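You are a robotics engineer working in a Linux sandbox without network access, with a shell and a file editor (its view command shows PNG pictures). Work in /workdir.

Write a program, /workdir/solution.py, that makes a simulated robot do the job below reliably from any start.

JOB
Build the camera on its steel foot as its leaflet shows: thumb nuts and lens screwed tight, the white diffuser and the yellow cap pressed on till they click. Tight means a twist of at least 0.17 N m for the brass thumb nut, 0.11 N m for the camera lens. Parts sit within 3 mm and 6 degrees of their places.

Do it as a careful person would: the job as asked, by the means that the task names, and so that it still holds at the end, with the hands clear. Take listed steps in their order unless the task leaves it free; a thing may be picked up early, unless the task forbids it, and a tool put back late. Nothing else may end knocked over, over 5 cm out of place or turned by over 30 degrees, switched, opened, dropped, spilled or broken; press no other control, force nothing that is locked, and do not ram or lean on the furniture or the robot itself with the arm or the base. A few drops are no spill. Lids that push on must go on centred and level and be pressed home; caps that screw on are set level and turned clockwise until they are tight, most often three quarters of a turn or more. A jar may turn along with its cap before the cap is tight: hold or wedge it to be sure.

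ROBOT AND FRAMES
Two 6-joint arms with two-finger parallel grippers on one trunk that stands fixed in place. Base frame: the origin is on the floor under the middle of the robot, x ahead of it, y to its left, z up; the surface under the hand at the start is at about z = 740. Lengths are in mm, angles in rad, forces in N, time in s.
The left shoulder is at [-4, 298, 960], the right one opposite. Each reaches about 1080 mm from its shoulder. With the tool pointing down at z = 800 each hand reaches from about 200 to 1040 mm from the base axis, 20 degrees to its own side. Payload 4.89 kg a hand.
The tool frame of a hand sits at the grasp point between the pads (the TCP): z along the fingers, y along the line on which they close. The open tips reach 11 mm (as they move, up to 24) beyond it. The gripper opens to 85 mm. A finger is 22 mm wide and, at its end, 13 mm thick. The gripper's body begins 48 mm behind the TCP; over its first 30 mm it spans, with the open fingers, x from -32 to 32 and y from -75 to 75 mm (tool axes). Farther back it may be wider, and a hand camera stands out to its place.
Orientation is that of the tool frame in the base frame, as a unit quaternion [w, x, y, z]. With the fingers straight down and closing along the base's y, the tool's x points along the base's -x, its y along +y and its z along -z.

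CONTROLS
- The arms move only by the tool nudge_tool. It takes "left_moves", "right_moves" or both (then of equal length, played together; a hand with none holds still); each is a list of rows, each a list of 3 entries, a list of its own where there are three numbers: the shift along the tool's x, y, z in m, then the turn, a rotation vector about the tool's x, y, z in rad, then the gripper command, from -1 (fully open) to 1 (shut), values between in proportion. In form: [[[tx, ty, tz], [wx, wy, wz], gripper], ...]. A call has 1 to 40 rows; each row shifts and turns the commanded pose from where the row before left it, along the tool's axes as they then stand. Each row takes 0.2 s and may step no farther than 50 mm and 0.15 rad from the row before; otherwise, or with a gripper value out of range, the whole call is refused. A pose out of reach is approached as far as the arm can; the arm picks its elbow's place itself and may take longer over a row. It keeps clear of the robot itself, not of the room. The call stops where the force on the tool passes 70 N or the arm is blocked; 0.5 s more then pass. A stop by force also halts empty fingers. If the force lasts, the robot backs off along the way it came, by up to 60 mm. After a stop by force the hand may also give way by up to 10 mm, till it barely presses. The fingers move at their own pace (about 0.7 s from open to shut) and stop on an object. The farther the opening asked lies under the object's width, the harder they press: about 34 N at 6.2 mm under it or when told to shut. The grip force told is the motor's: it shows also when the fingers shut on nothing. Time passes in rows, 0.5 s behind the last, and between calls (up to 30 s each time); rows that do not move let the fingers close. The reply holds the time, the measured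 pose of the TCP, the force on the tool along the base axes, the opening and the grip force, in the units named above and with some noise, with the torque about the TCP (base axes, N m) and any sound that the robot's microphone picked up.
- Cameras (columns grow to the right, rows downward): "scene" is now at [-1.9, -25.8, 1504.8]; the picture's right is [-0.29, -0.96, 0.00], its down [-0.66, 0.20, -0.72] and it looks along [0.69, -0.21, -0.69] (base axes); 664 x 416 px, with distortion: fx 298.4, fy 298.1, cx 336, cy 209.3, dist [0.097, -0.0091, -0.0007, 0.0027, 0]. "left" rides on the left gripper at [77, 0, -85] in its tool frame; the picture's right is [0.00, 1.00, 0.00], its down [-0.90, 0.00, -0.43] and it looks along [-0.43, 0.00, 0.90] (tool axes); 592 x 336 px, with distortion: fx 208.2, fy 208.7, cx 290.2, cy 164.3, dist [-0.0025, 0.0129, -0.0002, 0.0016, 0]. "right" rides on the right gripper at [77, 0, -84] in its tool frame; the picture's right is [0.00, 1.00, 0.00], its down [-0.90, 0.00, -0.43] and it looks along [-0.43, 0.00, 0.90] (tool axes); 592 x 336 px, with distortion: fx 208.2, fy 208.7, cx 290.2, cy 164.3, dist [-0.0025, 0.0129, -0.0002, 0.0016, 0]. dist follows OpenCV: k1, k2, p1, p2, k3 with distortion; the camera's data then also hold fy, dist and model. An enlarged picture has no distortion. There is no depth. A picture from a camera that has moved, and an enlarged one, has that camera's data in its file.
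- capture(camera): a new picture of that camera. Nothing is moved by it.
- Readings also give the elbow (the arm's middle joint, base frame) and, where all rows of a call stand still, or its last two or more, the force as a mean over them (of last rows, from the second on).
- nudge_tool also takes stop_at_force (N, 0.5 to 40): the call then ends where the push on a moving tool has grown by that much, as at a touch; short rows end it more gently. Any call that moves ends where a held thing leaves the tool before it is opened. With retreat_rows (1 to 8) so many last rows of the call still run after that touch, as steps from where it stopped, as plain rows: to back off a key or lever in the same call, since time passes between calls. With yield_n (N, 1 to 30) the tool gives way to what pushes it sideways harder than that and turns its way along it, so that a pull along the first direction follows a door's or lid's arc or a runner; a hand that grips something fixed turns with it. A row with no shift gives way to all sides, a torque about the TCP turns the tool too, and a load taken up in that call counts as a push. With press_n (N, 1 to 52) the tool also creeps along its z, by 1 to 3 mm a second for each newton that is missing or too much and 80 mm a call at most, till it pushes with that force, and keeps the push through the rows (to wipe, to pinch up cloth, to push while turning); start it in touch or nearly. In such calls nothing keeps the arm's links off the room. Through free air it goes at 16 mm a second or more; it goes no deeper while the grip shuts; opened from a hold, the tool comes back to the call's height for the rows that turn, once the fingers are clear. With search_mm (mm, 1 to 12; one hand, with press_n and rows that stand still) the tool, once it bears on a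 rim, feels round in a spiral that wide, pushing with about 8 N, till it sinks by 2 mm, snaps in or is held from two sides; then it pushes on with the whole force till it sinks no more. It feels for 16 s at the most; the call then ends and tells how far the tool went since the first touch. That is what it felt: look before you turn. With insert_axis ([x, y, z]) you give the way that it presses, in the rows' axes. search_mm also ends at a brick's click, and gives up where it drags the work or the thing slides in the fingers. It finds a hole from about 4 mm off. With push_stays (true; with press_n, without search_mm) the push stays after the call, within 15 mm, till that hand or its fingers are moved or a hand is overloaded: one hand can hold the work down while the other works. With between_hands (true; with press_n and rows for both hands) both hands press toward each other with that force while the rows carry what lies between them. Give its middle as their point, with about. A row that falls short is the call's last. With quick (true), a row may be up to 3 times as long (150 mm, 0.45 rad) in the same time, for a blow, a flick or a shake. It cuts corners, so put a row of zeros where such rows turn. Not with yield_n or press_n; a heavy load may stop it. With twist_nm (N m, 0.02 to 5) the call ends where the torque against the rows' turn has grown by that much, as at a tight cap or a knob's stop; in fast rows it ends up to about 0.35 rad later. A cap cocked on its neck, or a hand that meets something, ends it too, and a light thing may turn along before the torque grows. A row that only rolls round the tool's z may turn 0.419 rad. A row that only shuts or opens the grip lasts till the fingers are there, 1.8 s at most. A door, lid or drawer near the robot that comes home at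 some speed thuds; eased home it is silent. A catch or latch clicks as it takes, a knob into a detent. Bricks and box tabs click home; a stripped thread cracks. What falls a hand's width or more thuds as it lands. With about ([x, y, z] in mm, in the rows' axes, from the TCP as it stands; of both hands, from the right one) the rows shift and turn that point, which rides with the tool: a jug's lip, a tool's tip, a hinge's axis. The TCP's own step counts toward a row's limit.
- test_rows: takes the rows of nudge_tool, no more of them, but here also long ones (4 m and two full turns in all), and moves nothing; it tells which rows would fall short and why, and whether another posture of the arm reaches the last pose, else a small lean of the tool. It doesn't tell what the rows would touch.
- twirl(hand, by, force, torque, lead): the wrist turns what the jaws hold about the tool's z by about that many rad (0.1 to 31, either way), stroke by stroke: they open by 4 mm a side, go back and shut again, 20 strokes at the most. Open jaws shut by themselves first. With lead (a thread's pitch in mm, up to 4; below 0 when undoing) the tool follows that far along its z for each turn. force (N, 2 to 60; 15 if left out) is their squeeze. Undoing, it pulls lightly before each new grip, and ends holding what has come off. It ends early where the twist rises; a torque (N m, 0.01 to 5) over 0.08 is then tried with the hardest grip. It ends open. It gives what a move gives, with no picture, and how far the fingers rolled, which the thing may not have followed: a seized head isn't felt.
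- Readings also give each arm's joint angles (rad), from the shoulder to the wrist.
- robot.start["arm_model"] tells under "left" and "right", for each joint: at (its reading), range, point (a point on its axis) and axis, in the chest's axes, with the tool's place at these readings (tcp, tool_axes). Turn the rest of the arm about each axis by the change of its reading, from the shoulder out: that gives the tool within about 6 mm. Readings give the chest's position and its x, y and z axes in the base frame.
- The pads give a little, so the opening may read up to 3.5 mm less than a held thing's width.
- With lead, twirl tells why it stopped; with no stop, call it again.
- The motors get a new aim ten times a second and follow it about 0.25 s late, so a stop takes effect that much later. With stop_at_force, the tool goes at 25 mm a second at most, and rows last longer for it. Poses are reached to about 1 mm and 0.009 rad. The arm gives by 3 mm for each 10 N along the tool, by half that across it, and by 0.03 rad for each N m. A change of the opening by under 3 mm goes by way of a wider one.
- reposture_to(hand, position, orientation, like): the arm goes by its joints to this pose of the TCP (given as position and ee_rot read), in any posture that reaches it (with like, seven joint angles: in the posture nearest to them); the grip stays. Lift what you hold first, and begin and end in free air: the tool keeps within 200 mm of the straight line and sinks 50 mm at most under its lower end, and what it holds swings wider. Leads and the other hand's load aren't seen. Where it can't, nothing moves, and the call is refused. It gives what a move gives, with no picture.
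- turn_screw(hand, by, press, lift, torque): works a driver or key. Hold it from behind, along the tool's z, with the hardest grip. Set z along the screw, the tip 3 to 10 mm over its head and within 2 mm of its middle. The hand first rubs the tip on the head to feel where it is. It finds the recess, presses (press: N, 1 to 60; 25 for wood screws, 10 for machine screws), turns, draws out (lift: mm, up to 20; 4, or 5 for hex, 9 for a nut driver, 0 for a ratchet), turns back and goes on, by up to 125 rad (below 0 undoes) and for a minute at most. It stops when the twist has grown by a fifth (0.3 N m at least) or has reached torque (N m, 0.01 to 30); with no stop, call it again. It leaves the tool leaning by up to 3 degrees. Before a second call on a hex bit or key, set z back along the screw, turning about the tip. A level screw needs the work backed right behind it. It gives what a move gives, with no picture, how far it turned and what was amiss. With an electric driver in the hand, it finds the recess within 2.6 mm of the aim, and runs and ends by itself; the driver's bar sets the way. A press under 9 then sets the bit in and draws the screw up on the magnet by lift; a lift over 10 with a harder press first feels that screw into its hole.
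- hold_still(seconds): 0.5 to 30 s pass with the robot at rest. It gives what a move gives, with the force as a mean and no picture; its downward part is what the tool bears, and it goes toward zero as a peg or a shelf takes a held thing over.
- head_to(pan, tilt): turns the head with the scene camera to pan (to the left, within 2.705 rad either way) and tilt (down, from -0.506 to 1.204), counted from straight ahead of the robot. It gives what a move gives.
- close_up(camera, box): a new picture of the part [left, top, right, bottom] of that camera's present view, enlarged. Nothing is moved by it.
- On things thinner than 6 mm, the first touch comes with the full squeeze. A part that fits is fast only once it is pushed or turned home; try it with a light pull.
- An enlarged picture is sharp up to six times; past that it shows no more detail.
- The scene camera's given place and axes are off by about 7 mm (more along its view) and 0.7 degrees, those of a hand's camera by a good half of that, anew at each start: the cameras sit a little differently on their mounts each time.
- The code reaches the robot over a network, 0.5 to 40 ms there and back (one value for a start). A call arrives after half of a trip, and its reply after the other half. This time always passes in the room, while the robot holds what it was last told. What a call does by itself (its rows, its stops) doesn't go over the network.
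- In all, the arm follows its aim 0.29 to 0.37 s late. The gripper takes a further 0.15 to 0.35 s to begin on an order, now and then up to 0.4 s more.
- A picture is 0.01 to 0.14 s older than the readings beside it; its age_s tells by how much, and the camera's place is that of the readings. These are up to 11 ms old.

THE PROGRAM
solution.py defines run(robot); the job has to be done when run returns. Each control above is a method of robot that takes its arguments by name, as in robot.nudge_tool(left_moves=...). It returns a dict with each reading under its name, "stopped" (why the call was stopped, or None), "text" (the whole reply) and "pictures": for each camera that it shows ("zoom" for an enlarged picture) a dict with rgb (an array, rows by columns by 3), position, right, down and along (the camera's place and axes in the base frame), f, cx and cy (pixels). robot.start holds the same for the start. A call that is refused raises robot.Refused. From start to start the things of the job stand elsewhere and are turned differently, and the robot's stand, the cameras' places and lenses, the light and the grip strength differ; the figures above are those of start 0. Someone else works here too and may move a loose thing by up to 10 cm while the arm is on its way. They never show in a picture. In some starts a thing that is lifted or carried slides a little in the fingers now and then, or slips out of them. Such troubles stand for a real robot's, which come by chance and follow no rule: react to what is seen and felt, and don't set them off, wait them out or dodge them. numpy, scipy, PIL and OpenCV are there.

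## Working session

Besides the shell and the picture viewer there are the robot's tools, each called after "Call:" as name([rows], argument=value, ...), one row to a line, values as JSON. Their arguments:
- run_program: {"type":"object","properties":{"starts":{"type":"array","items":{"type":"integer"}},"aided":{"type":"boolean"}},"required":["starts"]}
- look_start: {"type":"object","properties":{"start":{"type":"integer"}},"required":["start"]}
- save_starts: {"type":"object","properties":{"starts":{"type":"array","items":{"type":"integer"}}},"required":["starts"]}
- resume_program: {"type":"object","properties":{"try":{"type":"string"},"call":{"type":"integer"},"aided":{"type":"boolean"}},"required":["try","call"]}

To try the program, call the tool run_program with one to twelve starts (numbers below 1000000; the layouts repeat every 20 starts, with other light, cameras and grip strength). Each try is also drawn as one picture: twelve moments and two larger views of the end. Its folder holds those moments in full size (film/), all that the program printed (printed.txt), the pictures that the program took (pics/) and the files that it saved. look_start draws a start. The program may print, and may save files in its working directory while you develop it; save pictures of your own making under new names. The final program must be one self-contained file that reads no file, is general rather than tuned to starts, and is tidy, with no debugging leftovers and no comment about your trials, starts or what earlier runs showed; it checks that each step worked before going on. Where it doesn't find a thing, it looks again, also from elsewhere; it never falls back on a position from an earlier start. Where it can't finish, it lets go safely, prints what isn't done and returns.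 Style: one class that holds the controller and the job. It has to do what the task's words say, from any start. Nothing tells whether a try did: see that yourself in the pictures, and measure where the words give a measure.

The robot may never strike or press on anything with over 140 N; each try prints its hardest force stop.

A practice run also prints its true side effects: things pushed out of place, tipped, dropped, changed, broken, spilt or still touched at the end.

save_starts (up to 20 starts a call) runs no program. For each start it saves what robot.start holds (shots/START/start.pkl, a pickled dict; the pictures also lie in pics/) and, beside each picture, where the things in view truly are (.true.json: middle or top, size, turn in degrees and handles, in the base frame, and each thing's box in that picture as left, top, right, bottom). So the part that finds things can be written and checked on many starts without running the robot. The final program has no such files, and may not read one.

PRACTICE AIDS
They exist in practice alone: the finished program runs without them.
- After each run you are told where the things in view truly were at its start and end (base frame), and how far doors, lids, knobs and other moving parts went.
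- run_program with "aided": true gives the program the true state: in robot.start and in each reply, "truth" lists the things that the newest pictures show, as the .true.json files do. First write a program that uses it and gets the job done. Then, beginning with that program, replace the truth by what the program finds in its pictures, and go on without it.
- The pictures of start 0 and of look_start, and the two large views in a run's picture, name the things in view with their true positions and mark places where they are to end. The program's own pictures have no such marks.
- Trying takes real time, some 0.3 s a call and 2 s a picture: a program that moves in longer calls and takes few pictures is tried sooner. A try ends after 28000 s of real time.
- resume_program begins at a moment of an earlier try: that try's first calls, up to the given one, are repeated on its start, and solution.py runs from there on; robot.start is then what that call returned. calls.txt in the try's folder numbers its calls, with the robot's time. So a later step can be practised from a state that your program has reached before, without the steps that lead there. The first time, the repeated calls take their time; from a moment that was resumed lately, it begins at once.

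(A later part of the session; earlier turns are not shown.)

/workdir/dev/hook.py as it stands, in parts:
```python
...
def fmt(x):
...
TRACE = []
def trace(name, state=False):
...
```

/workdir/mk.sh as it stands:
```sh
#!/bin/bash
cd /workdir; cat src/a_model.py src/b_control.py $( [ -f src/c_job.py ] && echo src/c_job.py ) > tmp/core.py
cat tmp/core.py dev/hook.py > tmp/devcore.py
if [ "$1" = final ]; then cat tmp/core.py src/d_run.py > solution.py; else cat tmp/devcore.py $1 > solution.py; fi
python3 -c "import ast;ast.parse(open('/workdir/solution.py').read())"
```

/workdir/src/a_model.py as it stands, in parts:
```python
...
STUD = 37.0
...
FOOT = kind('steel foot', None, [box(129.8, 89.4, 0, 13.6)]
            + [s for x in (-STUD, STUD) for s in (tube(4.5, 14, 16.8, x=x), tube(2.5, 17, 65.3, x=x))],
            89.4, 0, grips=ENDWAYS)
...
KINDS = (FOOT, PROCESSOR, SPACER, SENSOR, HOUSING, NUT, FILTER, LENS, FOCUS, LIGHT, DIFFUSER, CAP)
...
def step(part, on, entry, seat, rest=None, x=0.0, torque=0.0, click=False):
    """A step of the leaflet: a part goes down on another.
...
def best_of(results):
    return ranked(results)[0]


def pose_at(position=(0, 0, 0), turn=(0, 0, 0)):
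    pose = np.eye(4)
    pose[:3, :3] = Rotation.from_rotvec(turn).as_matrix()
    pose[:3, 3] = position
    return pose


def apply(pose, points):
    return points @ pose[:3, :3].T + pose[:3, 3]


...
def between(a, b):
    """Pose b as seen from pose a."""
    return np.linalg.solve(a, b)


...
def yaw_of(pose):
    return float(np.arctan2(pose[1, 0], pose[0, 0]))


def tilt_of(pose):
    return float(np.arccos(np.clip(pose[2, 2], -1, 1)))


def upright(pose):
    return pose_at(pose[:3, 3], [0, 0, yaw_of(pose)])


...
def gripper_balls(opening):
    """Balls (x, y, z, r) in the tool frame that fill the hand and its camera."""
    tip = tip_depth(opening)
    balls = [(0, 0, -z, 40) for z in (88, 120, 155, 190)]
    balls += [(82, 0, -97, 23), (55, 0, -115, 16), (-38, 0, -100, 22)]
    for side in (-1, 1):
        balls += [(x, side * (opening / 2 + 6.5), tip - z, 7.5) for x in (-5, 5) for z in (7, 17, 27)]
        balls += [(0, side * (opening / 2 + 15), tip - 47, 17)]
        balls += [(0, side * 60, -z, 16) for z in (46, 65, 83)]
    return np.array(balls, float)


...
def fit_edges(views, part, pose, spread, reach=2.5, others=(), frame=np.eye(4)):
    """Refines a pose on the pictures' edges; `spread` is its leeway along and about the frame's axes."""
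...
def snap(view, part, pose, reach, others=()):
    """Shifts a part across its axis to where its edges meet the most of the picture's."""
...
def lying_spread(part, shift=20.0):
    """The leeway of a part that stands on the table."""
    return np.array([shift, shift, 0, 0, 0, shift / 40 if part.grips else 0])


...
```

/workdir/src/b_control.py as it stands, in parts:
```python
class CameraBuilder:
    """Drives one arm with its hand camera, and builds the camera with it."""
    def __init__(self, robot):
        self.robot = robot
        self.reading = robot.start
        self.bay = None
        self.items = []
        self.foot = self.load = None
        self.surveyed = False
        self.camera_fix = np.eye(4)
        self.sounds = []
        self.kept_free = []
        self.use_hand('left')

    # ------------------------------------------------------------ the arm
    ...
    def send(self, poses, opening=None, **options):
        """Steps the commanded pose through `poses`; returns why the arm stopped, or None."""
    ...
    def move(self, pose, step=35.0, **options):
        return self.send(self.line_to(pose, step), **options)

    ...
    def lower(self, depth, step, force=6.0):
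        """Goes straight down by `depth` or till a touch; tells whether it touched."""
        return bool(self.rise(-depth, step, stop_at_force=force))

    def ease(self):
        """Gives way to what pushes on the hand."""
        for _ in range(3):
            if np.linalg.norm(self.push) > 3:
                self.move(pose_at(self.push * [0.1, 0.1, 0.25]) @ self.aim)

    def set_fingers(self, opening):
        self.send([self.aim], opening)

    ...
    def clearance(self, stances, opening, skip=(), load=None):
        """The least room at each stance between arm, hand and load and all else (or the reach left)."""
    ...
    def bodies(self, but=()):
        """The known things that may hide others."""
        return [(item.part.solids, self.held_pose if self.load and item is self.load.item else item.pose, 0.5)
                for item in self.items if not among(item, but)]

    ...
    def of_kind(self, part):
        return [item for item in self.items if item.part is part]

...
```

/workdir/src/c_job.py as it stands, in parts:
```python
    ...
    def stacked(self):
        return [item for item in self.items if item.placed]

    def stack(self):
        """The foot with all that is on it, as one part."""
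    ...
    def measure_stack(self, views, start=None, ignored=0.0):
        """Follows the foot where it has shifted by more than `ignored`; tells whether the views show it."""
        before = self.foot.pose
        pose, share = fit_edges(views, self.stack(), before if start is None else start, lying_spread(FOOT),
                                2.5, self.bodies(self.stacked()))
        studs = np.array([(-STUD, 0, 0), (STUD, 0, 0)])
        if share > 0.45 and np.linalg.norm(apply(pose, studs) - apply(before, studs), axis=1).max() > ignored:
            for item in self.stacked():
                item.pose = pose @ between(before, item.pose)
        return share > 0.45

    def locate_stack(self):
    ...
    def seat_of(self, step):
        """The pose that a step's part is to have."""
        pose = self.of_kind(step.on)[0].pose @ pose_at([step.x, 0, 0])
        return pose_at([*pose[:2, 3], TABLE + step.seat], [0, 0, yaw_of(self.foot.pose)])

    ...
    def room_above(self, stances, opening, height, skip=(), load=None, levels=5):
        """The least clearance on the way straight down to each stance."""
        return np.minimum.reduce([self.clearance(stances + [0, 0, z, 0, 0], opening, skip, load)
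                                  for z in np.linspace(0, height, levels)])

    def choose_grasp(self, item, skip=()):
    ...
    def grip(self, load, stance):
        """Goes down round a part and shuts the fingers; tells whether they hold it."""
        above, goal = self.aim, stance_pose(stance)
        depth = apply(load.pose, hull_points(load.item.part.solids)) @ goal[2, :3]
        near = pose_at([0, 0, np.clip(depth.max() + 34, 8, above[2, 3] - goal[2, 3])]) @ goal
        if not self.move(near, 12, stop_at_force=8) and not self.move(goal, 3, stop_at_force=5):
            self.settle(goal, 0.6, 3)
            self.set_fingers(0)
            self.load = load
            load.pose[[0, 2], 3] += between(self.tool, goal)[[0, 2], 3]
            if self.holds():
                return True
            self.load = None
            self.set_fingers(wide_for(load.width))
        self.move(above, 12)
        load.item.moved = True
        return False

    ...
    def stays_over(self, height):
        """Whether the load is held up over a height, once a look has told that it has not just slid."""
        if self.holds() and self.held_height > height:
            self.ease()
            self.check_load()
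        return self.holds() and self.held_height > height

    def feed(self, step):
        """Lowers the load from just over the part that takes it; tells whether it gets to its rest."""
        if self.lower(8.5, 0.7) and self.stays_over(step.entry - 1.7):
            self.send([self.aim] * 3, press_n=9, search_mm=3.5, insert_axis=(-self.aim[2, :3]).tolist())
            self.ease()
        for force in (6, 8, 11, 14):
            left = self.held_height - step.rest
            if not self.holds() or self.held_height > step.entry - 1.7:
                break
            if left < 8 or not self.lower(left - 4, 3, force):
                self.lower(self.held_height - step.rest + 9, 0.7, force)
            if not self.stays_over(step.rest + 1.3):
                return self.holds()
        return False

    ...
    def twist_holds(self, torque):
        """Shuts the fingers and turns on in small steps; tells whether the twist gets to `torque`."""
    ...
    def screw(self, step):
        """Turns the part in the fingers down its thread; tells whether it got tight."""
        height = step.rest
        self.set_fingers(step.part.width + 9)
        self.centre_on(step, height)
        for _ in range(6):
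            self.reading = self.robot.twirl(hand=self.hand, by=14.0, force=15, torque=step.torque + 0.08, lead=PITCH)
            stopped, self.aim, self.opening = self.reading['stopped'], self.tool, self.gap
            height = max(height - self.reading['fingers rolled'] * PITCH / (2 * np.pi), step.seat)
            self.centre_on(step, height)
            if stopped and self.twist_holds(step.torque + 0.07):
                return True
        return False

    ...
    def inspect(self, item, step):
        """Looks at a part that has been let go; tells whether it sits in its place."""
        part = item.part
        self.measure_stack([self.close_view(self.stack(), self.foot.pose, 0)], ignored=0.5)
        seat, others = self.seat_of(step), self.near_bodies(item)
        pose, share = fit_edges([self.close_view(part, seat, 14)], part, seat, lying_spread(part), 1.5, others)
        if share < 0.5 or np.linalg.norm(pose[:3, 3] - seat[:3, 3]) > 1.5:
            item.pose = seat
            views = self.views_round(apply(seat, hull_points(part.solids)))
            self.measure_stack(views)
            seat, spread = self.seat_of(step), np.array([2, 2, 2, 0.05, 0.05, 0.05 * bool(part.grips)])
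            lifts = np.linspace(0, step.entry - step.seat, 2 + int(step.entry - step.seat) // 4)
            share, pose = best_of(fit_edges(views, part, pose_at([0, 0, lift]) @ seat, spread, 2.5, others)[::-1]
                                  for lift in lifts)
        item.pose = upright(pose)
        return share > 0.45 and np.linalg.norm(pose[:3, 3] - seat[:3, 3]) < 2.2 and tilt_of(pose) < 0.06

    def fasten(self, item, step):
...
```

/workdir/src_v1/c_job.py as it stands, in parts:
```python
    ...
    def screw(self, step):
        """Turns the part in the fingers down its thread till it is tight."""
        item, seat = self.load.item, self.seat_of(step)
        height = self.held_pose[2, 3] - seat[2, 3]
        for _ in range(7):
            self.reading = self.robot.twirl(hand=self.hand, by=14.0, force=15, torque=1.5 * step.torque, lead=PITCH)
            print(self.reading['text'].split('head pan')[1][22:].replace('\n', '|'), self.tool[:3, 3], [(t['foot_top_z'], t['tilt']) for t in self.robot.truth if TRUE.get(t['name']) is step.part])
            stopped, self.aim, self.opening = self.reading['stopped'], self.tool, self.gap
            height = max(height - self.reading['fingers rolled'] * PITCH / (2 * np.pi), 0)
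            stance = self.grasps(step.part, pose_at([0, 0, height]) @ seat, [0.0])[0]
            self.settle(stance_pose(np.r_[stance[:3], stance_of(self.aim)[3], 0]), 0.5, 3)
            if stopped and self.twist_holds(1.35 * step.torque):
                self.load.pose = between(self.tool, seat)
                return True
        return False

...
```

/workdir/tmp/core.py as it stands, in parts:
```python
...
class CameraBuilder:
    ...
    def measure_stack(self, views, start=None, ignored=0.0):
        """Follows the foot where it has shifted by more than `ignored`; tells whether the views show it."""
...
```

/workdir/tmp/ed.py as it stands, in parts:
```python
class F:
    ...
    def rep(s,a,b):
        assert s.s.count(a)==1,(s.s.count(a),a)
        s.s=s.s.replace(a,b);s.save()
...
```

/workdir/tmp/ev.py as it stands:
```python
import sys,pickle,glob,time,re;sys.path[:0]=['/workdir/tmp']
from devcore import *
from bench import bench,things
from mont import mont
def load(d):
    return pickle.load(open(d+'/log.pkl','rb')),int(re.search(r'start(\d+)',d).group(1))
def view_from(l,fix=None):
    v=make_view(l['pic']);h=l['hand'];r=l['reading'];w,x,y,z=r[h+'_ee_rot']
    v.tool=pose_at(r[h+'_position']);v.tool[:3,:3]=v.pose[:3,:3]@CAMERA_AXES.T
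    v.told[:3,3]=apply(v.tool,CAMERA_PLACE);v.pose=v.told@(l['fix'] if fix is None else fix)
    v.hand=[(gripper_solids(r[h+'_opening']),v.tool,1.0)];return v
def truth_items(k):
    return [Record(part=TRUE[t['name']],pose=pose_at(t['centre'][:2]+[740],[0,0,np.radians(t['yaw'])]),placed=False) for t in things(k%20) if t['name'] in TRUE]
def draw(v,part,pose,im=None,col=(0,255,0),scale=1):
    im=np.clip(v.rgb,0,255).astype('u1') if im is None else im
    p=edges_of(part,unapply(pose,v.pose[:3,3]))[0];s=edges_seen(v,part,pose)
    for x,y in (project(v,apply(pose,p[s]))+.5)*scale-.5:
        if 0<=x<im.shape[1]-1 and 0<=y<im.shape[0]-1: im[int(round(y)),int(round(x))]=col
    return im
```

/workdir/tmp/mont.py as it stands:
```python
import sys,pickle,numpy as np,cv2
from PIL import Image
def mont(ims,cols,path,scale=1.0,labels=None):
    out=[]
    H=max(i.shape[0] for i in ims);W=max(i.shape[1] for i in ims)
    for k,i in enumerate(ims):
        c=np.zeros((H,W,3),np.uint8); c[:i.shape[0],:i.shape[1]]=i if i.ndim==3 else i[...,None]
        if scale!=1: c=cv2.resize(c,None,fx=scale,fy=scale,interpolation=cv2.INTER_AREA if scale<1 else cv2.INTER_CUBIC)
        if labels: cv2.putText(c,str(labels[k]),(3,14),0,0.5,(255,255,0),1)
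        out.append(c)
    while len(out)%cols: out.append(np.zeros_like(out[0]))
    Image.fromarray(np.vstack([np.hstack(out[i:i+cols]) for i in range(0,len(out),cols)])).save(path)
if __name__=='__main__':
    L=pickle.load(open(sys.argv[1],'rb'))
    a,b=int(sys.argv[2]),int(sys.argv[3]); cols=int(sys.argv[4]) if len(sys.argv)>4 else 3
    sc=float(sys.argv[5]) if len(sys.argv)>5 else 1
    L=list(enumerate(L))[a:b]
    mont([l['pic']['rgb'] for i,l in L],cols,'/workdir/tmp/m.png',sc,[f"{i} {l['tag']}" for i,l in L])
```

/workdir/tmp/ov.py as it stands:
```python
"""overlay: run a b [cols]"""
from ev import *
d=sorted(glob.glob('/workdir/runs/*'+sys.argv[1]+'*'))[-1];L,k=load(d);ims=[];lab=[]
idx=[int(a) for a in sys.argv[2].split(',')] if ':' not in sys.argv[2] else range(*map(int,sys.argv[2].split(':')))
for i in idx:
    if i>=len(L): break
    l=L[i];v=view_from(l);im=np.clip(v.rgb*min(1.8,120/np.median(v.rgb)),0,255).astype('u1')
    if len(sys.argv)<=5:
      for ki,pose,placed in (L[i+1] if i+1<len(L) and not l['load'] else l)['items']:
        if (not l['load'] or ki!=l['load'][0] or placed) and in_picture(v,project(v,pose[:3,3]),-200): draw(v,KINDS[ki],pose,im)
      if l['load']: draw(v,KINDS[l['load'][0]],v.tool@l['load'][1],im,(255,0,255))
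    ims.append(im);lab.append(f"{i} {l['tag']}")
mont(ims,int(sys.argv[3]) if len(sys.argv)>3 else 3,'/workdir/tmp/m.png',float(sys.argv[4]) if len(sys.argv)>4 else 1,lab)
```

```bash
cd /workdir/tmp; export OMP_NUM_THREADS=1 OPENBLAS_NUM_THREADS=1; cat > t_tw.py <<'E'
import pickle,glob,numpy as np,re,sys
for d in sorted(glob.glob('/workdir/runs/'+sys.argv[1]+'*')):
    try: C=pickle.load(open(d+'/calls.pkl','rb'))
    except: continue
    out=[]
    for i,(n,name,k,r) in enumerate(C):
        if name=='twirl':
            h=k['hand'];p=[c[3] for c in C[:i] if h+'_position' in c[3]][-1]
            dv=np.array(r[h+'_position'])-p[h+'_position']
            f=max(np.hypot(*c[3][h+'_force'][:2]) for c in C[i+1:i+3] if h+'_force' in c[3])
            out.append('%.1f/%.1f%s'%(np.hypot(*dv[:2]),f,'|' if r['stopped'] else ''))
    print(d[-11:],' '.join(out))
E
python3 t_tw.py 01[69]; for s in 75 60 78; do grep -A8 'twist_holds' ../runs/019_start$s/trace.txt | grep 'twist_holds\|measure_stack' | cut -c1-150; done
```

```text
016_start22 0.9/0.7 1.0/0.9 0.3/1.0| 0.4/0.4 0.8/0.2 1.0/0.2| 0.5/0.6 0.8/1.6|
016_start25 1.0/0.9 1.0/0.6 1.1/0.8| 0.3/1.1 0.9/0.4 0.3/3.8| 0.4/0.5 0.3/0.5|
016_start31 0.6/0.8 1.0/0.8 1.0/1.0| 0.1/0.6 1.7/0.5 1.3/3.7| 0.4/1.2 0.8/0.6|
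016_start33 0.4/1.1 0.3/0.7 1.3/1.8| 0.4/0.4 0.8/1.8 1.0/4.8| 0.6/0.9 0.6/0.4|
019_start60 1.8/0.7 1.4/1.2 2.5/2.9| 1.1/0.6 1.5/0.3 0.9/1.4| 1.0/2.0 1.0/0.8|
019_start63 11.2/8.9 9.7/8.2 3.4/5.8|
019_start64 1.6/0.6 1.0/0.7 1.0/0.9| 0.9/1.1 1.9/1.4 1.1/1.1| 0.4/0.3 0.4/0.6|
019_start66 1.4/0.2 0.5/1.1 1.3/3.7| 0.7/0.7 1.4/0.5 1.6/0.7| 0.8/0.8 0.4/2.3|
019_start67 0.4/0.6 1.0/1.0 1.3/1.6| 1.1/0.9 0.6/0.8 1.7/4.0| 1.3/0.5 0.5/0.9|
019_start69 0.7/0.7 0.9/1.2 0.3/1.1| 0.9/0.7 0.5/0.4 0.9/2.9| 0.8/0.7 0.5/0.5|
019_start75 1.0/0.5 1.0/0.4 0.4/0.9| 1.3/0.8 1.5/0.9 0.9/0.4| 1.5/0.7 1.4/2.6|
019_start78 0.7/0.6 0.9/1.2 1.1/3.5| 0.4/1.1 0.9/1.0 0.6/0.5| 1.1/0.2 0.5/0.9|
c193 twist_holds(0.24) -> True F[-0.9, -0.9, 1.4] gap 23.3 T[-0.02, 0.06, 0.38] held [ 800.22 -173.58   57.33]
   measure_stack [v49] share 0.89 moved -0.76 0.09 -0.00 yaw -0.006
c403 twist_holds(0.24) -> True F[0.2, -0.2, 2.2] gap 23.6 T[0.0, 0.11, 0.34] held [ 854.53 -220.65   57.18]
   measure_stack [v122] share 0.97 moved 0.66 -0.35 0.00 yaw 0.001
c478 twist_holds(0.18) -> True F[-0.4, -3.9, -0.2] gap 29.8 T[0.05, -0.02, 0.2] held [ 828.2  -197.75   57.54]
   measure_stack [v139] share 0.30 moved -0.52 -0.12 0.00 yaw -0.039
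c230 twist_holds(0.24) -> True F[-1.3, -1.2, 0.8] gap 23.3 T[0.07, 0.01, 0.33] held [ 776.38 -197.19   57.29]
   measure_stack [v62] share 0.70 moved -0.91 0.28 0.00 yaw -0.019
c271 twist_holds(0.24) -> True F[2.7, 2.0, 0.7] gap 23.1 T[-0.04, 0.04, 0.31] held [ 837.74 -157.21   57.3 ]
   measure_stack [v68] share 0.84 moved 0.24 -0.24 0.00 yaw 0.001
c335 twist_holds(0.18) -> True F[-0.1, 0.3, -2.7] gap 30.0 T[0.0, -0.02, 0.18] held [ 806.09 -176.68   57.23]
   measure_stack [v80] share 0.81 moved -0.06 0.14 -0.00 yaw -0.037
c210 twist_holds(0.24) -> True F[-2.3, -3.2, 2.3] gap 23.1 T[-0.06, -0.04, 0.29] held [636.52 278.43  58.13]
   measure_stack [v55] share 0.82 moved -0.21 0.82 -0.00 yaw -0.009
c256 twist_holds(0.24) -> True F[-0.1, -0.2, 0.4] gap 23.2 T[-0.01, 0.02, 0.33] held [622.48 351.42  57.16]
   measure_stack [v61] share 0.69 moved 0.13 0.56 -0.00 yaw 0.017
c324 twist_holds(0.18) -> True F[0.2, -0.3, 0.1] gap 29.6 T[0.0, 0.0, 0.23] held [628.53 315.59  56.  ]
   measure_stack [v73] share 0.80 moved 0.05 0.65 -0.00 yaw -0.058
```

```bash
cd /workdir/tmp; export OMP_NUM_THREADS=1 OPENBLAS_NUM_THREADS=1; cat > t_tw2.py <<'E'
import pickle,glob,numpy as np,re,sys
for d in sorted(glob.glob('/workdir/runs/'+sys.argv[1]+'*')):
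    try: C=pickle.load(open(d+'/calls.pkl','rb'))
    except: continue
    out=[]
    for i,(n,name,k,r) in enumerate(C):
        if name=='twirl' and r['stopped']:
            h=k['hand'];s=[]
            for c in C[i+1:i+24]:
                m=c[2].get(h+'_moves')
                if m and abs(m[0][1][2]-0.02)<1e-3: s.append(c[3][h+'_wrist_torque'][2])
            out.append('%s%.1f %s'%('L' if k['torque']<.2 else 'N',r['fingers rolled'],s)+('' if 'rose to the torque' in r['stopped'] else r['stopped']))
    print(d[-11:],' '.join(out))
E
python3 t_tw2.py 01[469]; sed -n 539,638p ../src/a_model.py; sed -n 863,893p ../src/a_model.py
```

```text
/014_start0 
014_start11 
/014_start2 
/014_start7 N10.3 [0.13, 0.18, 0.32, 0.28]
016_start22 N10.2 [0.27, 0.28] N10.4 [0.29, 0.25] L4.6 [0.18, 0.21]
016_start25 N10.3 [0.25, 0.13, 0.33, 0.26] N10.5 [0.24, 0.29, 0.29] L4.6 [0.17, 0.2, 0.2]
016_start31 N9.9 [0.13, 0.2, 0.31, 0.38] N10.2 [0.09, 0.17, 0.32, 0.38] L4.7 [0.22, 0.17, 0.45, 0.47]
016_start33 N9.9 [0.13, 0.28, 0.31] N9.9 [0.13, 0.28, 0.3] L4.8 [0.19, 0.16, 0.21, 0.21]
019_start60 N9.8 [0.1, 0.13, 0.26, 0.33] N10.5 [0.11, 0.16, 0.21, 0.26, 0.31] L4.6 [0.27, 0.18]
019_start63 N9.8 [0.22, 0.3, 0.33]
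019_start64 N10.3 [0.09, 0.24, 0.27, 0.33] N10.0 [0.06, 0.17, 0.05, 0.34, 0.32] L4.7 [0.2, 0.18]
019_start66 N9.5 [0.13, 0.14, 0.29, 0.26] N10.0 [0.12, 0.18, 0.29, 0.32] L4.9 [0.21, 0.19]
019_start67 N10.3 [0.11, 0.24, 0.31, 0.34] N10.3 [0.08, 0.19, 0.26, 0.33] L4.7 [0.19, 0.42]
019_start69 N10.2 [0.07, 0.14, 0.27, 0.33] N10.1 [0.11, 0.24, 0.22, 0.37, 0.38] L4.6 [0.16, 0.22, 0.21]
019_start75 N10.3 [0.19, 0.32, 0.38] N10.7 [0.12, 0.29, 0.34] L4.5 [0.21, 0.2]
019_start78 N10.2 [0.15, 0.23, 0.3, 0.29] N10.0 [0.17, 0.3, 0.33] L4.9 [0.15, 0.24, 0.23]
def edge_terms(view, part, pose, reach, seen):
    """How far the picture's edges lie from a part's, with the slopes for part and camera."""
    points, directions, weights = edges_of(part, unapply(pose, view.pose[:3, 3]))
    world = apply(pose, points)
    pixels = project(view, world)
    keep = seen & in_picture(view, pixels)
    if not keep.any():
        return None
    points, world, pixels, weights = points[keep], world[keep], pixels[keep], weights[keep]
    along = project(view, world + 0.1 * directions[keep] @ pose[:3, :3].T) - pixels
    along /= np.linalg.norm(along, axis=1, keepdims=True) + 1e-9
    across = along[:, ::-1] * [-1, 1]
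    local = unapply(view.pose, world)
    per_pixel = local[:, 2] / view.f
    span = max(1.5, reach / per_pixel.mean())
    offsets = np.arange(-np.ceil(span) - 2, np.ceil(span) + 2.1, 0.5)
    lines = pixels[:, None] + offsets[:, None] * across[:, None]
    profiles = sum(sample(view.tones, lines + k * along[:, None]) for k in (-2, -1, 0, 1, 2)) / 5
    steep = np.linalg.norm(gaussian_filter1d(profiles, 1.5, axis=1, order=1), axis=2)
    peaks = (steep[:, 1:-1] >= steep[:, :-2]) & (steep[:, 1:-1] >= steep[:, 2:])
    worth = peaks * np.sqrt(steep[:, 1:-1]) * np.exp(-0.7 * (offsets[1:-1] / span) ** 2)
    best, row = worth.argmax(1) + 1, np.arange(len(points))
    before, peak, after = (steep[row, best + k] for k in (-1, 0, 1))
    found = offsets[best] + 0.25 * np.clip(
        (before - after) / np.minimum(before - 2 * peak + after, -1e-6), -1, 1)
    pull = np.c_[across, -(across * local[:, :2]).sum(1) / local[:, 2]]
    own = pull @ view.pose[:3, :3].T @ pose[:3, :3]
    return Record(off=found * per_pixel, weight=weights, grain=per_pixel.mean(),
                  clear=ramp(peak, 0.025, 0.1) * (worth.max(1) > 0),
                  part=np.c_[own, np.cross(points, own)], camera=-np.c_[pull, np.cross(local, pull)])


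def edges_seen(view, part, pose, others=()):
    eye = view.pose[:3, 3]
    points, _, weights = edges_of(part, unapply(pose, eye))
    return (weights > 0) & ~hidden(apply(pose, points), eye, [(part.solids, pose, -0.4)] + view.hand + list(others))


def trust(terms, reach):
    """Weights that let stray edges count for little."""
    scale = max(0.3 * reach, 0.4 * terms.grain)
    return terms.weight * terms.clear / (1 + (terms.off / scale) ** 2) / (0.25 + terms.grain ** 2)


def borne_out(terms):
    """How much of a part's visible edges the picture shows."""
    return float((terms.weight * terms.clear) @ (abs(terms.off) < 0.3 + 0.6 * terms.grain))


def support(terms):
    """The share of a part's visible edges that the picture shows."""
    return borne_out(terms) / max(terms.weight.sum(), 15)


def fit_edges(views, part, pose, spread, reach=2.5, others=(), frame=np.eye(4)):
    """Refines a pose on the pictures' edges; `spread` is its leeway along and about the frame's axes."""
    axes = np.kron(np.eye(2), pose[:3, :3].T @ frame[:3, :3])
    stiffness = axes / np.maximum(spread, 1e-4) ** 2 @ axes.T
    moved, seen, all_terms = np.zeros(6), None, []
    for index, near in enumerate(np.geomspace(reach, min(reach, 0.6), 8)):
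        if index in (0, 4):
            seen = [edges_seen(view, part, pose, others) for view in views]
        all_terms = [edge_terms(view, part, pose, near, s) for view, s in zip(views, seen)]
        all_terms = [terms for terms in all_terms if terms]
        matrix, vector = stiffness, -stiffness @ moved
        for terms in all_terms:
            weighted = terms.part.T * trust(terms, near)
            matrix, vector = matrix + weighted @ terms.part, vector + weighted @ terms.off
        step = np.linalg.solve(matrix, vector)
        moved += step
        pose = pose @ pose_at(step[:3], step[3:])
    return pose, float(np.mean([support(terms) for terms in all_terms] or [0]))


def snap(view, part, pose, reach, others=()):
    """Shifts a part across its axis to where its edges meet the most of the picture's."""
    points, directions, weights = edges_of(part, unapply(pose, view.pose[:3, 3]))
    seen = edges_seen(view, part, pose, others)
    if not seen.any():
        return pose
    points, directions, weights = points[seen], directions[seen], weights[seen]
    along = project(view, apply(pose, points + 0.1 * directions)) - project(view, apply(pose, points))
    along /= np.linalg.norm(along, axis=1, keepdims=True) + 1e-9
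    steps = np.linspace(-reach, reach, 25)
    shifts = np.stack(np.meshgrid(steps, steps, [0]), -1).reshape(-1, 1, 3)
    pixels = project(view, apply(pose, points + shifts))
    grain = reach / 12 * view.f / np.linalg.norm(pose[:3, 3] - view.pose[:3, 3])
    tones = cv2.GaussianBlur(view.tones, (0, 0), max(0.6, 0.5 * grain))
    dx, dy = (sample(cv2.Sobel(tones, cv2.CV_32F, *order) / 8, pixels) for order in ((1, 0), (0, 1)))
    cos, sin = along[:, :1], along[:, 1:]
    steep = np.linalg.norm(dy * cos - dx * sin, axis=2) - 1.5 * np.linalg.norm(dx * cos + dy * sin, axis=2)
    worth = np.sqrt(np.clip(steep, 0, 0.8)) @ weights * (1 - 0.08 * (shifts ** 2).sum((1, 2)) / reach ** 2)
    return pose @ pose_at(shifts[worth.argmax(), 0])


def lying_spread(part, shift=20.0):
    """The leeway of a part that stands on the table."""
    return np.array([shift, shift, 0, 0, 0, shift / 40 if part.grips else 0])


def search_foot(view, bay, others):
    """Where the foot may lie, by the straight edges of its plate, as a list of (score, pose)."""
    step, plate = 1.5, FOOT.solids[0]
    us, vs = np.arange(BAY_U[0] - 20, BAY_U[1], step), np.arange(BAY_V[0], BAY_V[1], step)
    grid = level_grid(bay, us, vs, plate.z1)
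    known = hand_mask(view).astype(np.uint8)
    for solids, pose, _ in others:
        paint(known, project(view, apply(pose, hull_points(solids))), 0)
    known = cv2.erode(from_above(view, known.astype(np.float32), grid), np.ones((7, 7))) > 0.99
    tone = from_above(view, cv2.GaussianBlur(view.tones[..., 0], (0, 0), 0.8), grid)
    slopes = np.dstack([cv2.Sobel(tone, cv2.CV_32F, 0, 1), cv2.Sobel(tone, cv2.CV_32F, 1, 0)]) / 8
    middle, (long, short) = np.array(tone.shape[::-1]) / 2, np.round(plate.half / step).astype(int)
    size, found = int(2 * np.hypot(*middle)), []
    for yaw in np.arange(0, np.pi / 2, np.pi / 60):
        axes = np.array([[np.cos(yaw), np.sin(yaw)], [-np.sin(yaw), np.cos(yaw)]])
        warp = np.c_[axes[::-1, ::-1], size / 2 - axes[::-1, ::-1] @ middle]
        parts = abs(slopes @ axes.T.astype(np.float32))
        edges = [cv2.warpAffine(ramp(parts[..., i] - 2 * parts[..., 1 - i], 0.02, 0.12) * known,
                                warp, (size, size)) for i in (0, 1)]
        edges = [cv2.dilate(edges[0], np.ones((3, 1))), cv2.dilate(edges[1], np.ones((1, 3)))]
        for turn, (a, b) in enumerate([(long, short), (short, long)]):
            ends, sides = cv2.blur(edges[0], (2 * b, 1)), cv2.blur(edges[1], (1, 2 * a))
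            ends, sides = np.sqrt(abs(ends)), np.sqrt(abs(sides))
            total = np.roll(ends, a, 0) + np.roll(ends, -a, 0) + np.roll(sides, b, 1) + np.roll(sides, -b, 1)
            _, best, _, place = cv2.minMaxLoc(total)
            column, row = cv2.invertAffineTransform(warp) @ [*place, 1]
            found.append((best, bay @ pose_at([us[0] + row * step, vs[0] + column * step, 0],
                                              [0, 0, yaw + turn * np.pi / 2])))
    found = [fit_edges([view], FOOT, pose, lying_spread(FOOT), 3.5, others)[::-1]
             for _, pose in ranked(found)[:3]]
    return ranked(result for result in found if in_bay(bay, result[1][:3, 3], -40))
```

```bash
cd /workdir; rm -rf src_v3; cp -r src src_v3; cd tmp; cat ed.py; cat > e1.py <<'E'
from ed import *
a=F('a_model.py')
a.rep('''        balls += [(0, side * (opening / 2 + 15), tip - 47, 17)]
''','''        balls += [(0, side * (opening / 2 + 15), tip - 47, 17)]
        joint, pivot = np.array([side * (opening / 2 + 7), tip - 44.5]), np.array([side * 13, -77.5])
        balls += [(x, *(joint + share * (pivot - joint)), 10) for x in (-10, 10) for share in (0.05, 0.35)]
''')
b=F('b_control.py')
b.rep('''        self.kept_free = []
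''','''        self.kept_free = []
        self.blocked = []
''')
c=F('c_job.py')
c.rep('''        before = self.foot.pose
        pose, share = fit_edges(views, self.stack(), before if start is None else start, lying_spread(FOOT),
                                2.5, self.bodies(self.stacked()))
        studs = np.array([(-STUD, 0, 0), (STUD, 0, 0)])
        if share > 0.45 and np.linalg.norm(apply(pose, studs) - apply(before, studs), axis=1).max() > ignored:
            for item in self.stacked():
                item.pose = pose @ between(before, item.pose)
        return share > 0.45
''','''        before, stack, others = self.foot.pose, self.stack(), self.bodies(self.stacked())
        start = before if start is None else start

        def fit(pose):
            return fit_edges(views, stack, pose, lying_spread(FOOT), 2.5, others)[::-1]

        fits = [fit(start)]
        if views and fits[0][0] < 0.7:
            fits += [fit(snap(views[0], stack, start @ pose_at(turn=[0, 0, turn]), 14, others))
                     for turn in np.linspace(-0.3, 0.3, 11)]
        share, pose = best_of(fits)
        studs = np.array([(-STUD, 0, 0), (STUD, 0, 0)])
        if share > 0.45 and np.linalg.norm(apply(pose, studs) - apply(before, studs), axis=1).max() > ignored:
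            self.follow_foot(pose)
        return share > 0.45

    def follow_foot(self, pose):
        """Notes that the foot has moved to a pose, with all that is on it."""
        motion = pose @ np.linalg.inv(self.foot.pose)
        for item in self.stacked():
            item.pose = motion @ item.pose
''')
c.rep('''        """The least clearance on the way straight down to each stance."""
        return np.minimum.reduce([self.clearance(stances + [0, 0, z, 0, 0], opening, skip, load)
                                  for z in np.linspace(0, height, levels)])
''','''        """The least clearance on the way straight down to each stance, less where the hand has met something."""
        room = np.minimum.reduce([self.clearance(stances + [0, 0, z, 0, 0], opening, skip, load)
                                  for z in np.linspace(0, height, levels)])
        for tried in self.blocked:
            like = (np.linalg.norm(stances[:, :3] - tried[:3], axis=1) < 20) & (np.cos(stances[:, 3] - tried[3]) > 0.9)
            room[like] = room[like].clip(max=12) - 4
        return room
''')
c.rep('''        if not self.move(near, 12, stop_at_force=8) and not self.move(goal, 3, stop_at_force=5):
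            self.settle''','''        if self.move(near, 12, stop_at_force=8) or self.move(goal, 3, stop_at_force=5):
            self.blocked.append(stance)
        else:
            self.settle''')
c.rep('''        if self.lower(8.5, 0.7) and self.stays_over(step.entry - 1.7):
            self.send([self.aim] * 3, press_n=9, search_mm=3.5, insert_axis=(-self.aim[2, :3]).tolist())
            self.ease()
''','''        touched = self.lower(8.5, 0.7)
        for feeling in ({}, {'search_mm': 3.5}):
            if touched and self.stays_over(step.entry - 1.7):
                self.send([self.aim] * 3, press_n=9, insert_axis=(-self.aim[2, :3]).tolist(), **feeling)
                self.ease()
''')
c.rep('''        height = step.rest
        self.set_fingers(step.part.width + 9)
''','''        height, dragged = step.rest, (self.held_pose - self.seat_of(step))[:2, 3]
        if np.linalg.norm(dragged) > 2:
            self.follow_foot(pose_at([*dragged, 0]) @ self.foot.pose)
        self.set_fingers(step.part.width + 9)
''')
c.rep("torque=step.torque + 0.08","torque=1.5 * step.torque")
c.rep("self.twist_holds(step.torque + 0.07)","self.twist_holds(1.4 * step.torque)")
c.rep('''        """Looks at a part that has been let go; tells whether it sits in its place."""''','''        """Looks at a part that has been let go; tells whether it sits in its place.

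        Where the pictures are unclear, a part that has got tight or has clicked counts as seated.
        """''')
c.rep('''        item.pose = upright(pose)
        return share > 0.45 and np.linalg.norm(pose[:3, 3] - seat[:3, 3]) < 2.2 and tilt_of(pose) < 0.06
''','''        if share < 0.45:
            item.pose = seat
            return bool(step.torque or step.click)
        item.pose = upright(pose)
        return np.linalg.norm(pose[:3, 3] - seat[:3, 3]) < 2.2 and tilt_of(pose) < 0.06
''')
E
python3 e1.py; cd ..; ./mk.sh dev/r_all.py; cat dev/r_all.py dev/r_job.py; cat tmp/t_plan.py
```

```text
class F:
    def __init__(s,p): s.p='/workdir/src/'+p;s.s=open(s.p).read()
    def rep(s,a,b):
        assert s.s.count(a)==1,(s.s.count(a),a)
        s.s=s.s.replace(a,b);s.save()
    def cut(s,a,b,new):
        assert s.s.count(a)==1,(s.s.count(a),a)
        i=s.s.index(a);j=s.s.index(b,i+1) if b else len(s.s);s.s=s.s[:i]+new+s.s[j:];s.save()
    def save(s): open(s.p,'w').write(s.s)
_do = Dev.do
def do(self, step):
    checkpoint(self, [i for i, s in enumerate(STEPS) if s is step][0]); return _do(self, step)
Dev.do = do
def run(robot):
    b = Dev(robot)
    try: b.build()
    except Exception: print(traceback.format_exc()[-500:]); TRACE.append(traceback.format_exc())
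    finish_dev(b)
RESUME = '/workdir/runs/010_start13'
LAST = 13
def run(robot):
    if robot.start['time_s'] > 1: b, first = restore(robot, RESUME)
    else: b, first = Dev(robot), None
    try:
        if first is None:
            b.prepare(); first = 0
            TRACE.append('fix %s bay %s' % (fmt(b.camera_fix), fmt(b.bay)))
        for i in range(first, LAST):
            checkpoint(b, i); b.do(STEPS[i])
        checkpoint(b, LAST); b.rise(60); print('all done')
    except Exception:
        print(traceback.format_exc()[-500:]); TRACE.append(traceback.format_exc())
    finish_dev(b)
"""dry planning over all layouts with the kinematic fake"""
from fake import *
def dry(b):
    def grip(load,stance): b.move(stance_pose(stance)); b.set_fingers(load.width); b.load=load; b.log.append('%s%s'%(load.item.part.name[:5],'' if stance[4]==0 else '(%.1f)'%stance[4])); return True
    b.grip=grip;b.log=[]
    b.picture=b.close_view=lambda *a:None;b.notice=lambda *a:[];b.measure=lambda *a:True;b.locate_stack=lambda:None;b.locate=lambda i:None
    b.lower=lambda d,*a:b.rise(-14)
    b.ease=lambda:None
    tr=b.travel
    def travel(*a,**k):
        r=tr(*a,**k)
        if not r: b.log.append('NOWAY')
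        return r
    b.travel=travel
    mv=b.move
    b.move=lambda p,s=35.,**k:mv(p,max(s,20))
def shuffle(b,k):
    rng=np.random.default_rng(k)
    for p in KINDS:
        while len(b.of_kind(p))<p.count: b.items.append(Record(part=p,pose=b.bay@pose_at([0,-500,0]),placed=False,moved=False))
    todo=[i for i in b.items if k>=20 or not in_bay(b.bay,i.pose[:3,3])]
    if k>=20 and rng.random()<.7: todo=[i for i in todo if i is not b.foot]
    for i in todo: i.pose=b.bay@pose_at([0,-900,0])
    for i in sorted(todo,key=lambda i:-i.part.radius):
        for _ in range(3000):
            pose=b.bay@pose_at([rng.uniform(20,385),rng.uniform(-40,460),0] if i is not b.foot else [rng.uniform(60,180),rng.uniform(140,380),0],[0,0,rng.uniform(-3.14,3.14)])
            P=apply(pose,skin_of(i.part));L=unapply(b.bay,P)
            if L[:,0].min()<5 or L[:,0].max()>405 or L[:,1].max()>480 or np.linalg.norm(pose[:2,3]-b.arm.base[:2])>1090: continue
            if all(min(gap_to(o.part.solids[0],unapply(o.pose,np.vstack([P,pose[:3,3]]))*[1,1,0]+[0,0,1]).min(),np.linalg.norm(o.pose[:2,3]-pose[:2,3])-25)>20 for o in b.items if o is not i): i.pose=pose;break
if __name__=='__main__':
  for k in map(int,sys.argv[1:]) if len(sys.argv)>1 else range(20):
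    f,b=setup(k%20);stock(b,k%20);shuffle(b,k);dry(b);t=time.time()
    b.move(stance_pose(np.r_[apply(b.bay,np.array([150,150,200.])),0,0]))
    try:
        for _ in range(4):
            if b.working_room(b.foot.pose)<=4: b.draw_foot();b.log.append('foot %s'%unapply(b.bay,b.foot.pose[:3,3]).round())
        for s in STEPS:
            it=b.loose(s.part)[0]
            for _ in range(4):
                if b.take(it): break
                b.set_aside()
            else: raise RuntimeError('loop')
            st=b.holding_stances(b.seat_of(s),[b.choose_turn(s)])[0]
            b.carry_low(st+[0,0,b.top()+14-s.seat,0,0]);b.move(stance_pose(st));b.let_go(max(b.top(),s.seat+it.part.height)+40);it.placed=True
    except RuntimeError as e: b.log.append('FAIL '+str(e))
    print(k,round(time.time()-t),' '.join(l for l in b.log if '(-0.9' in l or 'FAIL' in l or 'NOWAY' in l or 'foot' in l),len(b.log),flush=True)
```

```bash
cd /workdir/tmp; export OMP_NUM_THREADS=1 OPENBLAS_NUM_THREADS=1; cat > t_ms.py <<'E'
from ev import *
rng=np.random.default_rng(0)
for d in sorted(glob.glob('/workdir/runs/'+sys.argv[1]+'*')):
    L,k=load(d);tr=open(d+'/trace.txt').read();out=[]
    for m in list(re.finditer(r'measure_stack \[v(\d+)\] share (\S+)',tr))[::int(sys.argv[2])]:
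        l=L[int(m[1])];v=view_from(l);b=CameraBuilder.__new__(CameraBuilder);b.hand=l['hand'];b.reading=l['reading']
        b.items=[Record(part=KINDS[ki],pose=p.copy(),placed=pl) for ki,p,pl in l['items']];b.foot=b.of_kind(FOOT)[0];b.load=None
        if l['load']:
            it=min([i for i in b.of_kind(KINDS[l['load'][0]]) if not i.placed],key=lambda i:0);b.load=Record(item=it,pose=l['load'][1])
        b.measure_stack([v]);ref=b.foot.pose.copy()
        b.follow_foot(ref@pose_at([*rng.uniform(-7,7,2),0],[0,0,rng.uniform(-.22,.22)]))
        t=time.time();ok=b.measure_stack([v]);e=between(ref,b.foot.pose)
        err=np.linalg.norm(apply(e,np.array([[37.,0,0],[-37,0,0]]))-[[37,0,0],[-37,0,0]],axis=1).max()
        out.append('%s:%s'%(m[1],'%.1f'%err if ok else 'no'))
    print(d[-11:],' '.join(out),'t %.1f'%(time.time()-t),flush=True)
E
(python3 t_ms.py 019_start6 2 > o1.txt 2>&1 &) ; timeout 560 python3 t_plan.py 2>&1 | cut -c1-200; cat o1.txt
```

```text
0 7  15
1 8  18
2 6  17
3 7  17
4 8  19
5 6  16
6 5  16
7 5  17
8 4  15
9 6  18
10 5  16
11 8 foot'(-0.3) foot [ 95. 249.   0.] 19
12 4  15
13 7  20
14 5  16
15 8  16
16 5  16
17 5  16
18 4  16
19 5  18
019_start60 28:1.3 34:0.4 41:4.6 47:0.0 53:0.0 61:0.0 67:0.0 73:0.1 79:0.1 85:0.0 91:0.0 99:0.0 106:0.0 t 9.9
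019_start63 19:0.2 25:0.1 32:1.4 38:0.1 44:0.0 50:0.0 t 4.6
```

```bash
cd /workdir/tmp; export OMP_NUM_THREADS=1 OPENBLAS_NUM_THREADS=1; sleep 240; cat o1.txt; grep -h 'measure_stack \[v[0-9]*\] share' ../runs/01[69]*/trace.txt | awk '{print int($4*10)}' | sort -n | uniq -c; grep 'v41\]' ../runs/019_start60/trace.txt; python3 ov.py 019_start60 41,28 2 1
```

```text
019_start60 28:1.3 34:0.4 41:4.6 47:0.0 53:0.0 61:0.0 67:0.0 73:0.1 79:0.1 85:0.0 91:0.0 99:0.0 106:0.0 t 9.9
019_start63 19:0.2 25:0.1 32:1.4 38:0.1 44:0.0 50:0.0 t 4.6
019_start64 22:1.2 29:0.0 35:0.1 41:0.0 48:0.0 56:0.0 64:0.0 70:0.0 78:0.0 86:0.0 94:0.1 100:0.0 106:0.0 t 10.1
019_start66 19:2.7 25:0.0 31:0.0 39:1.5 45:0.0 51:0.0 60:0.0 66:0.1 72:0.1 80:0.2 91:0.0 97:0.2 103:0.0 t 9.9
      1 2
      1 3
      1 4
      2 5
      6 6
     66 7
    174 8
     55 9
      1 10
   measure_stack [v41] share 0.62 moved -0.45 0.35 0.00 yaw -0.003
```

View /workdir/tmp/m.png

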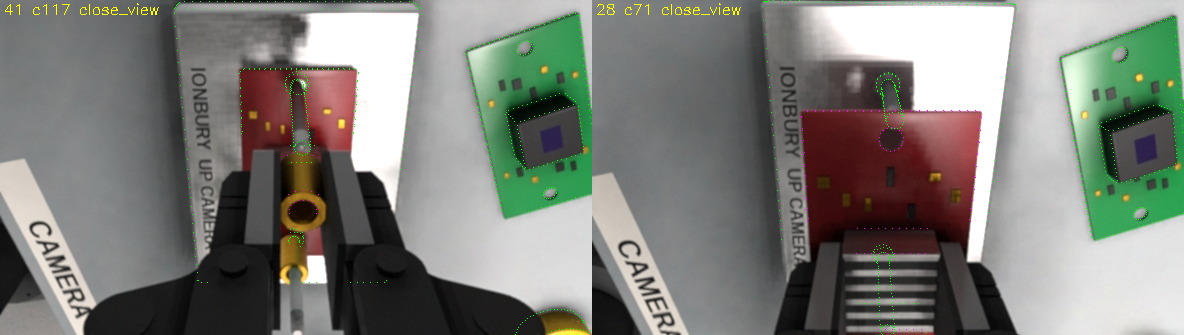

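```bash
cd /workdir/tmp; export OMP_NUM_THREADS=1 OPENBLAS_NUM_THREADS=1; pkill -f t_ms.py; cat > e2.py <<'E'
from ed import *
c=F('c_job.py')
c.rep("        if views and fits[0][0] < 0.7:","        if len(views) > 1 and fits[0][0] < 0.7:")
c.rep('''        studs = np.array([(-STUD, 0, 0), (STUD, 0, 0)])
        if share > 0.45 and np.linalg''','''        shown, studs = share > (0.45 if len(views) > 1 else 0.55), np.array([(-STUD, 0, 0), (STUD, 0, 0)])
        if shown and np.linalg''')
c.rep('''            self.follow_foot(pose)
        return share > 0.45
''','''            self.follow_foot(pose)
        return shown
''')
E
python3 e2.py; cd ..; ./mk.sh dev/r_all.py; cd tmp; cat > t_ms2.py <<'E'
from ev import *
L,k=load('/workdir/runs/019_start63');l=L[54];b=CameraBuilder.__new__(CameraBuilder);b.hand=l['hand'];b.reading=l['reading']
b.items=[Record(part=KINDS[ki],pose=p.copy(),placed=pl) for ki,p,pl in l['items']];b.foot=b.of_kind(FOOT)[0];b.load=None
print(fmt(b.foot.pose),np.degrees(yaw_of(b.foot.pose)));t=time.time()
print(b.measure_stack([view_from(L[i]) for i in (54,55,56)]),time.time()-t,fmt(b.foot.pose),np.degrees(yaw_of(b.foot.pose)));print(*TRACE,sep='\n')
print([t for t in L[56]['truth'] if 'foot' in t['name']])
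E
python3 t_ms2.py | cut -c1-250; grep -h 'measure_stack \[v[0-9]*,' ../runs/01*/trace.txt | awk '{print $4}' | sort -n | head -8
```

```text
<604.6 494.2 740.0> 80.29235375740897
True 17.183537006378174 <608.4 488.7 740.0> 72.32367371416801

[{'name': 'camera foot', 'centre': [609.0, 489.0, 773.0], 'size': [130.0, 90.0, 66.0], 'yaw': -108.0, 'tilt': 0, 'foot_top_z': [740.0, 806.0]}]
0.26
0.31
0.41
0.74
0.74
0.75
0.77
0.78
```

```bash
cd /workdir; ./mk.sh final; wc solution.py; awk 'length>120' solution.py
```

```text
  1996  12135 101752 solution.py
```

Call:
run_program(starts=[100,103])

```text
start 100: the program ran to its end; ended at 1248 s after 551 calls; force stops 0; side effects: none; picture: runs/020_start100/film.png
truly, at the start (base frame, mm): camera foot middle [806.0, -177.0, 773.0], turned -147.0 degrees; processor board middle [1054.0, -184.0, 748.0], turned 135.0 degrees; brass spacer middle [554.0, -286.0, 749.0], turned 6.0 degrees; brass spacer middle [565.0, -403.0, 749.0], turned 143.0 degrees; sensor board middle [874.0, -258.0, 747.0], turned -126.0 degrees; camera housing middle [700.0, -447.0, 764.0], turned 118.0 degrees; colour filter middle [591.0, -249.0, 747.0], turned 29.0 degrees; focus ring middle [941.0, -189.0, 746.0], turned 110.0 degrees; light ring middle [957.0, -298.0, 750.0], turned -163.0 degrees; brass thumb nut middle [843.0, -4.0, 747.0], turned -153.0 degrees; brass thumb nut middle [635.0, -345.0, 747.0], turned -130.0 degrees; camera lens middle [683.0, -281.0, 772.0], turned -165.0 degrees; diffuser ring middle [882.0, -398.0, 744.0], turned -125.0 degrees; dust cap middle [787.0, -356.0, 746.0], turned -13.0 degrees; practice panel middle [541.0, -714.0, 807.0], turned -135.0 degrees; blue plug middle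 [550.0, -522.0, 746.0], turned -135.0 degrees
truly, at the end (base frame, mm): camera foot middle [806.0, -176.0, 773.0], turned -150.0 degrees; processor board middle [806.0, -176.0, 765.0], turned 30.0 degrees; brass spacer middle [837.0, -158.0, 768.0], turned 26.0 degrees; brass spacer middle [773.0, -194.0, 768.0], turned 162.0 degrees; sensor board middle [805.0, -176.0, 784.0], turned -150.0 degrees; camera housing middle [806.0, -176.0, 778.0], turned 30.0 degrees; colour filter middle [806.0, -175.0, 804.0], turned 11.0 degrees; light ring middle [806.0, -175.0, 843.0], turned -163.0 degrees; brass thumb nut middle [838.0, -158.0, 804.0], turned 148.0 degrees; brass thumb nut middle [773.0, -194.0, 804.0], turned -159.0 degrees; camera lens middle [806.0, -176.0, 830.0], turned -159.0 degrees; diffuser ring middle [806.0, -175.0, 852.0], turned -126.0 degrees; dust cap middle [806.0, -176.0, 863.0], turned -13.0 degrees; camera leaflet middle [1038.0, -473.0, 873.0], turned -136.0 degrees; blue plug middle [575.0, -497.0, 746.0], turned -135.0 degrees
The camera is built.

start 103: the program ran to its end; ended at 1314 s after 531 calls; force stops 0; side effects: none; picture: runs/020_start103/film.png
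truly, at the start (base frame, mm): camera foot middle [604.0, 493.0, 773.0], turned -100.0 degrees; processor board middle [699.0, 663.0, 748.0], turned -70.0 degrees; brass spacer middle [693.0, 267.0, 749.0], turned -164.0 degrees; brass spacer middle [751.0, 555.0, 749.0], turned -76.0 degrees; sensor board middle [702.0, 472.0, 747.0], turned -94.0 degrees; camera housing middle [596.0, 324.0, 764.0], turned 151.0 degrees; colour filter middle [635.0, 205.0, 747.0], turned 144.0 degrees; focus ring middle [832.0, 659.0, 746.0], turned -13.0 degrees; light ring middle [541.0, 657.0, 750.0], turned -102.0 degrees; brass thumb nut middle [701.0, 581.0, 747.0], turned -13.0 degrees; brass thumb nut middle [802.0, 564.0, 747.0], turned 79.0 degrees; camera lens middle [612.0, 615.0, 772.0], turned -97.0 degrees; diffuser ring middle [788.0, 449.0, 744.0], turned 159.0 degrees; dust cap middle [796.0, 227.0, 746.0], turned -45.0 degrees; red lead middle [609.0, 58.0, 743.0]; yellow lead middle [610.0, -22.0, 743.0]
truly, at the end (base frame, mm): camera foot middle [603.0, 494.0, 773.0], turned -105.0 degrees; processor board middle [604.0, 494.0, 765.0], turned -105.0 degrees; brass spacer middle [613.0, 529.0, 768.0], turned -170.0 degrees; brass spacer middle [594.0, 459.0, 768.0], turned -88.0 degrees; sensor board middle [603.0, 494.0, 784.0], turned -105.0 degrees; camera housing middle [604.0, 494.0, 778.0], turned 75.0 degrees; colour filter middle [604.0, 493.0, 804.0], turned 139.0 degrees; focus ring middle [604.0, 494.0, 827.0], turned 170.0 degrees; light ring middle [604.0, 494.0, 843.0], turned -68.0 degrees; brass thumb nut middle [613.0, 530.0, 804.0], turned -93.0 degrees; brass thumb nut middle [594.0, 458.0, 804.0], turned 47.0 degrees; camera lens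 middle [604.0, 494.0, 830.0], turned -92.0 degrees; diffuser ring middle [604.0, 494.0, 852.0], turned 163.0 degrees; dust cap middle [604.0, 494.0, 863.0], turned -50.0 degrees; blue plug middle [708.0, 155.0, 746.0], turned -90.0 degrees; blue lead middle [610.0, 138.0, 743.0]
The sensor board slipped out of the fingers.
The camera is built.
```

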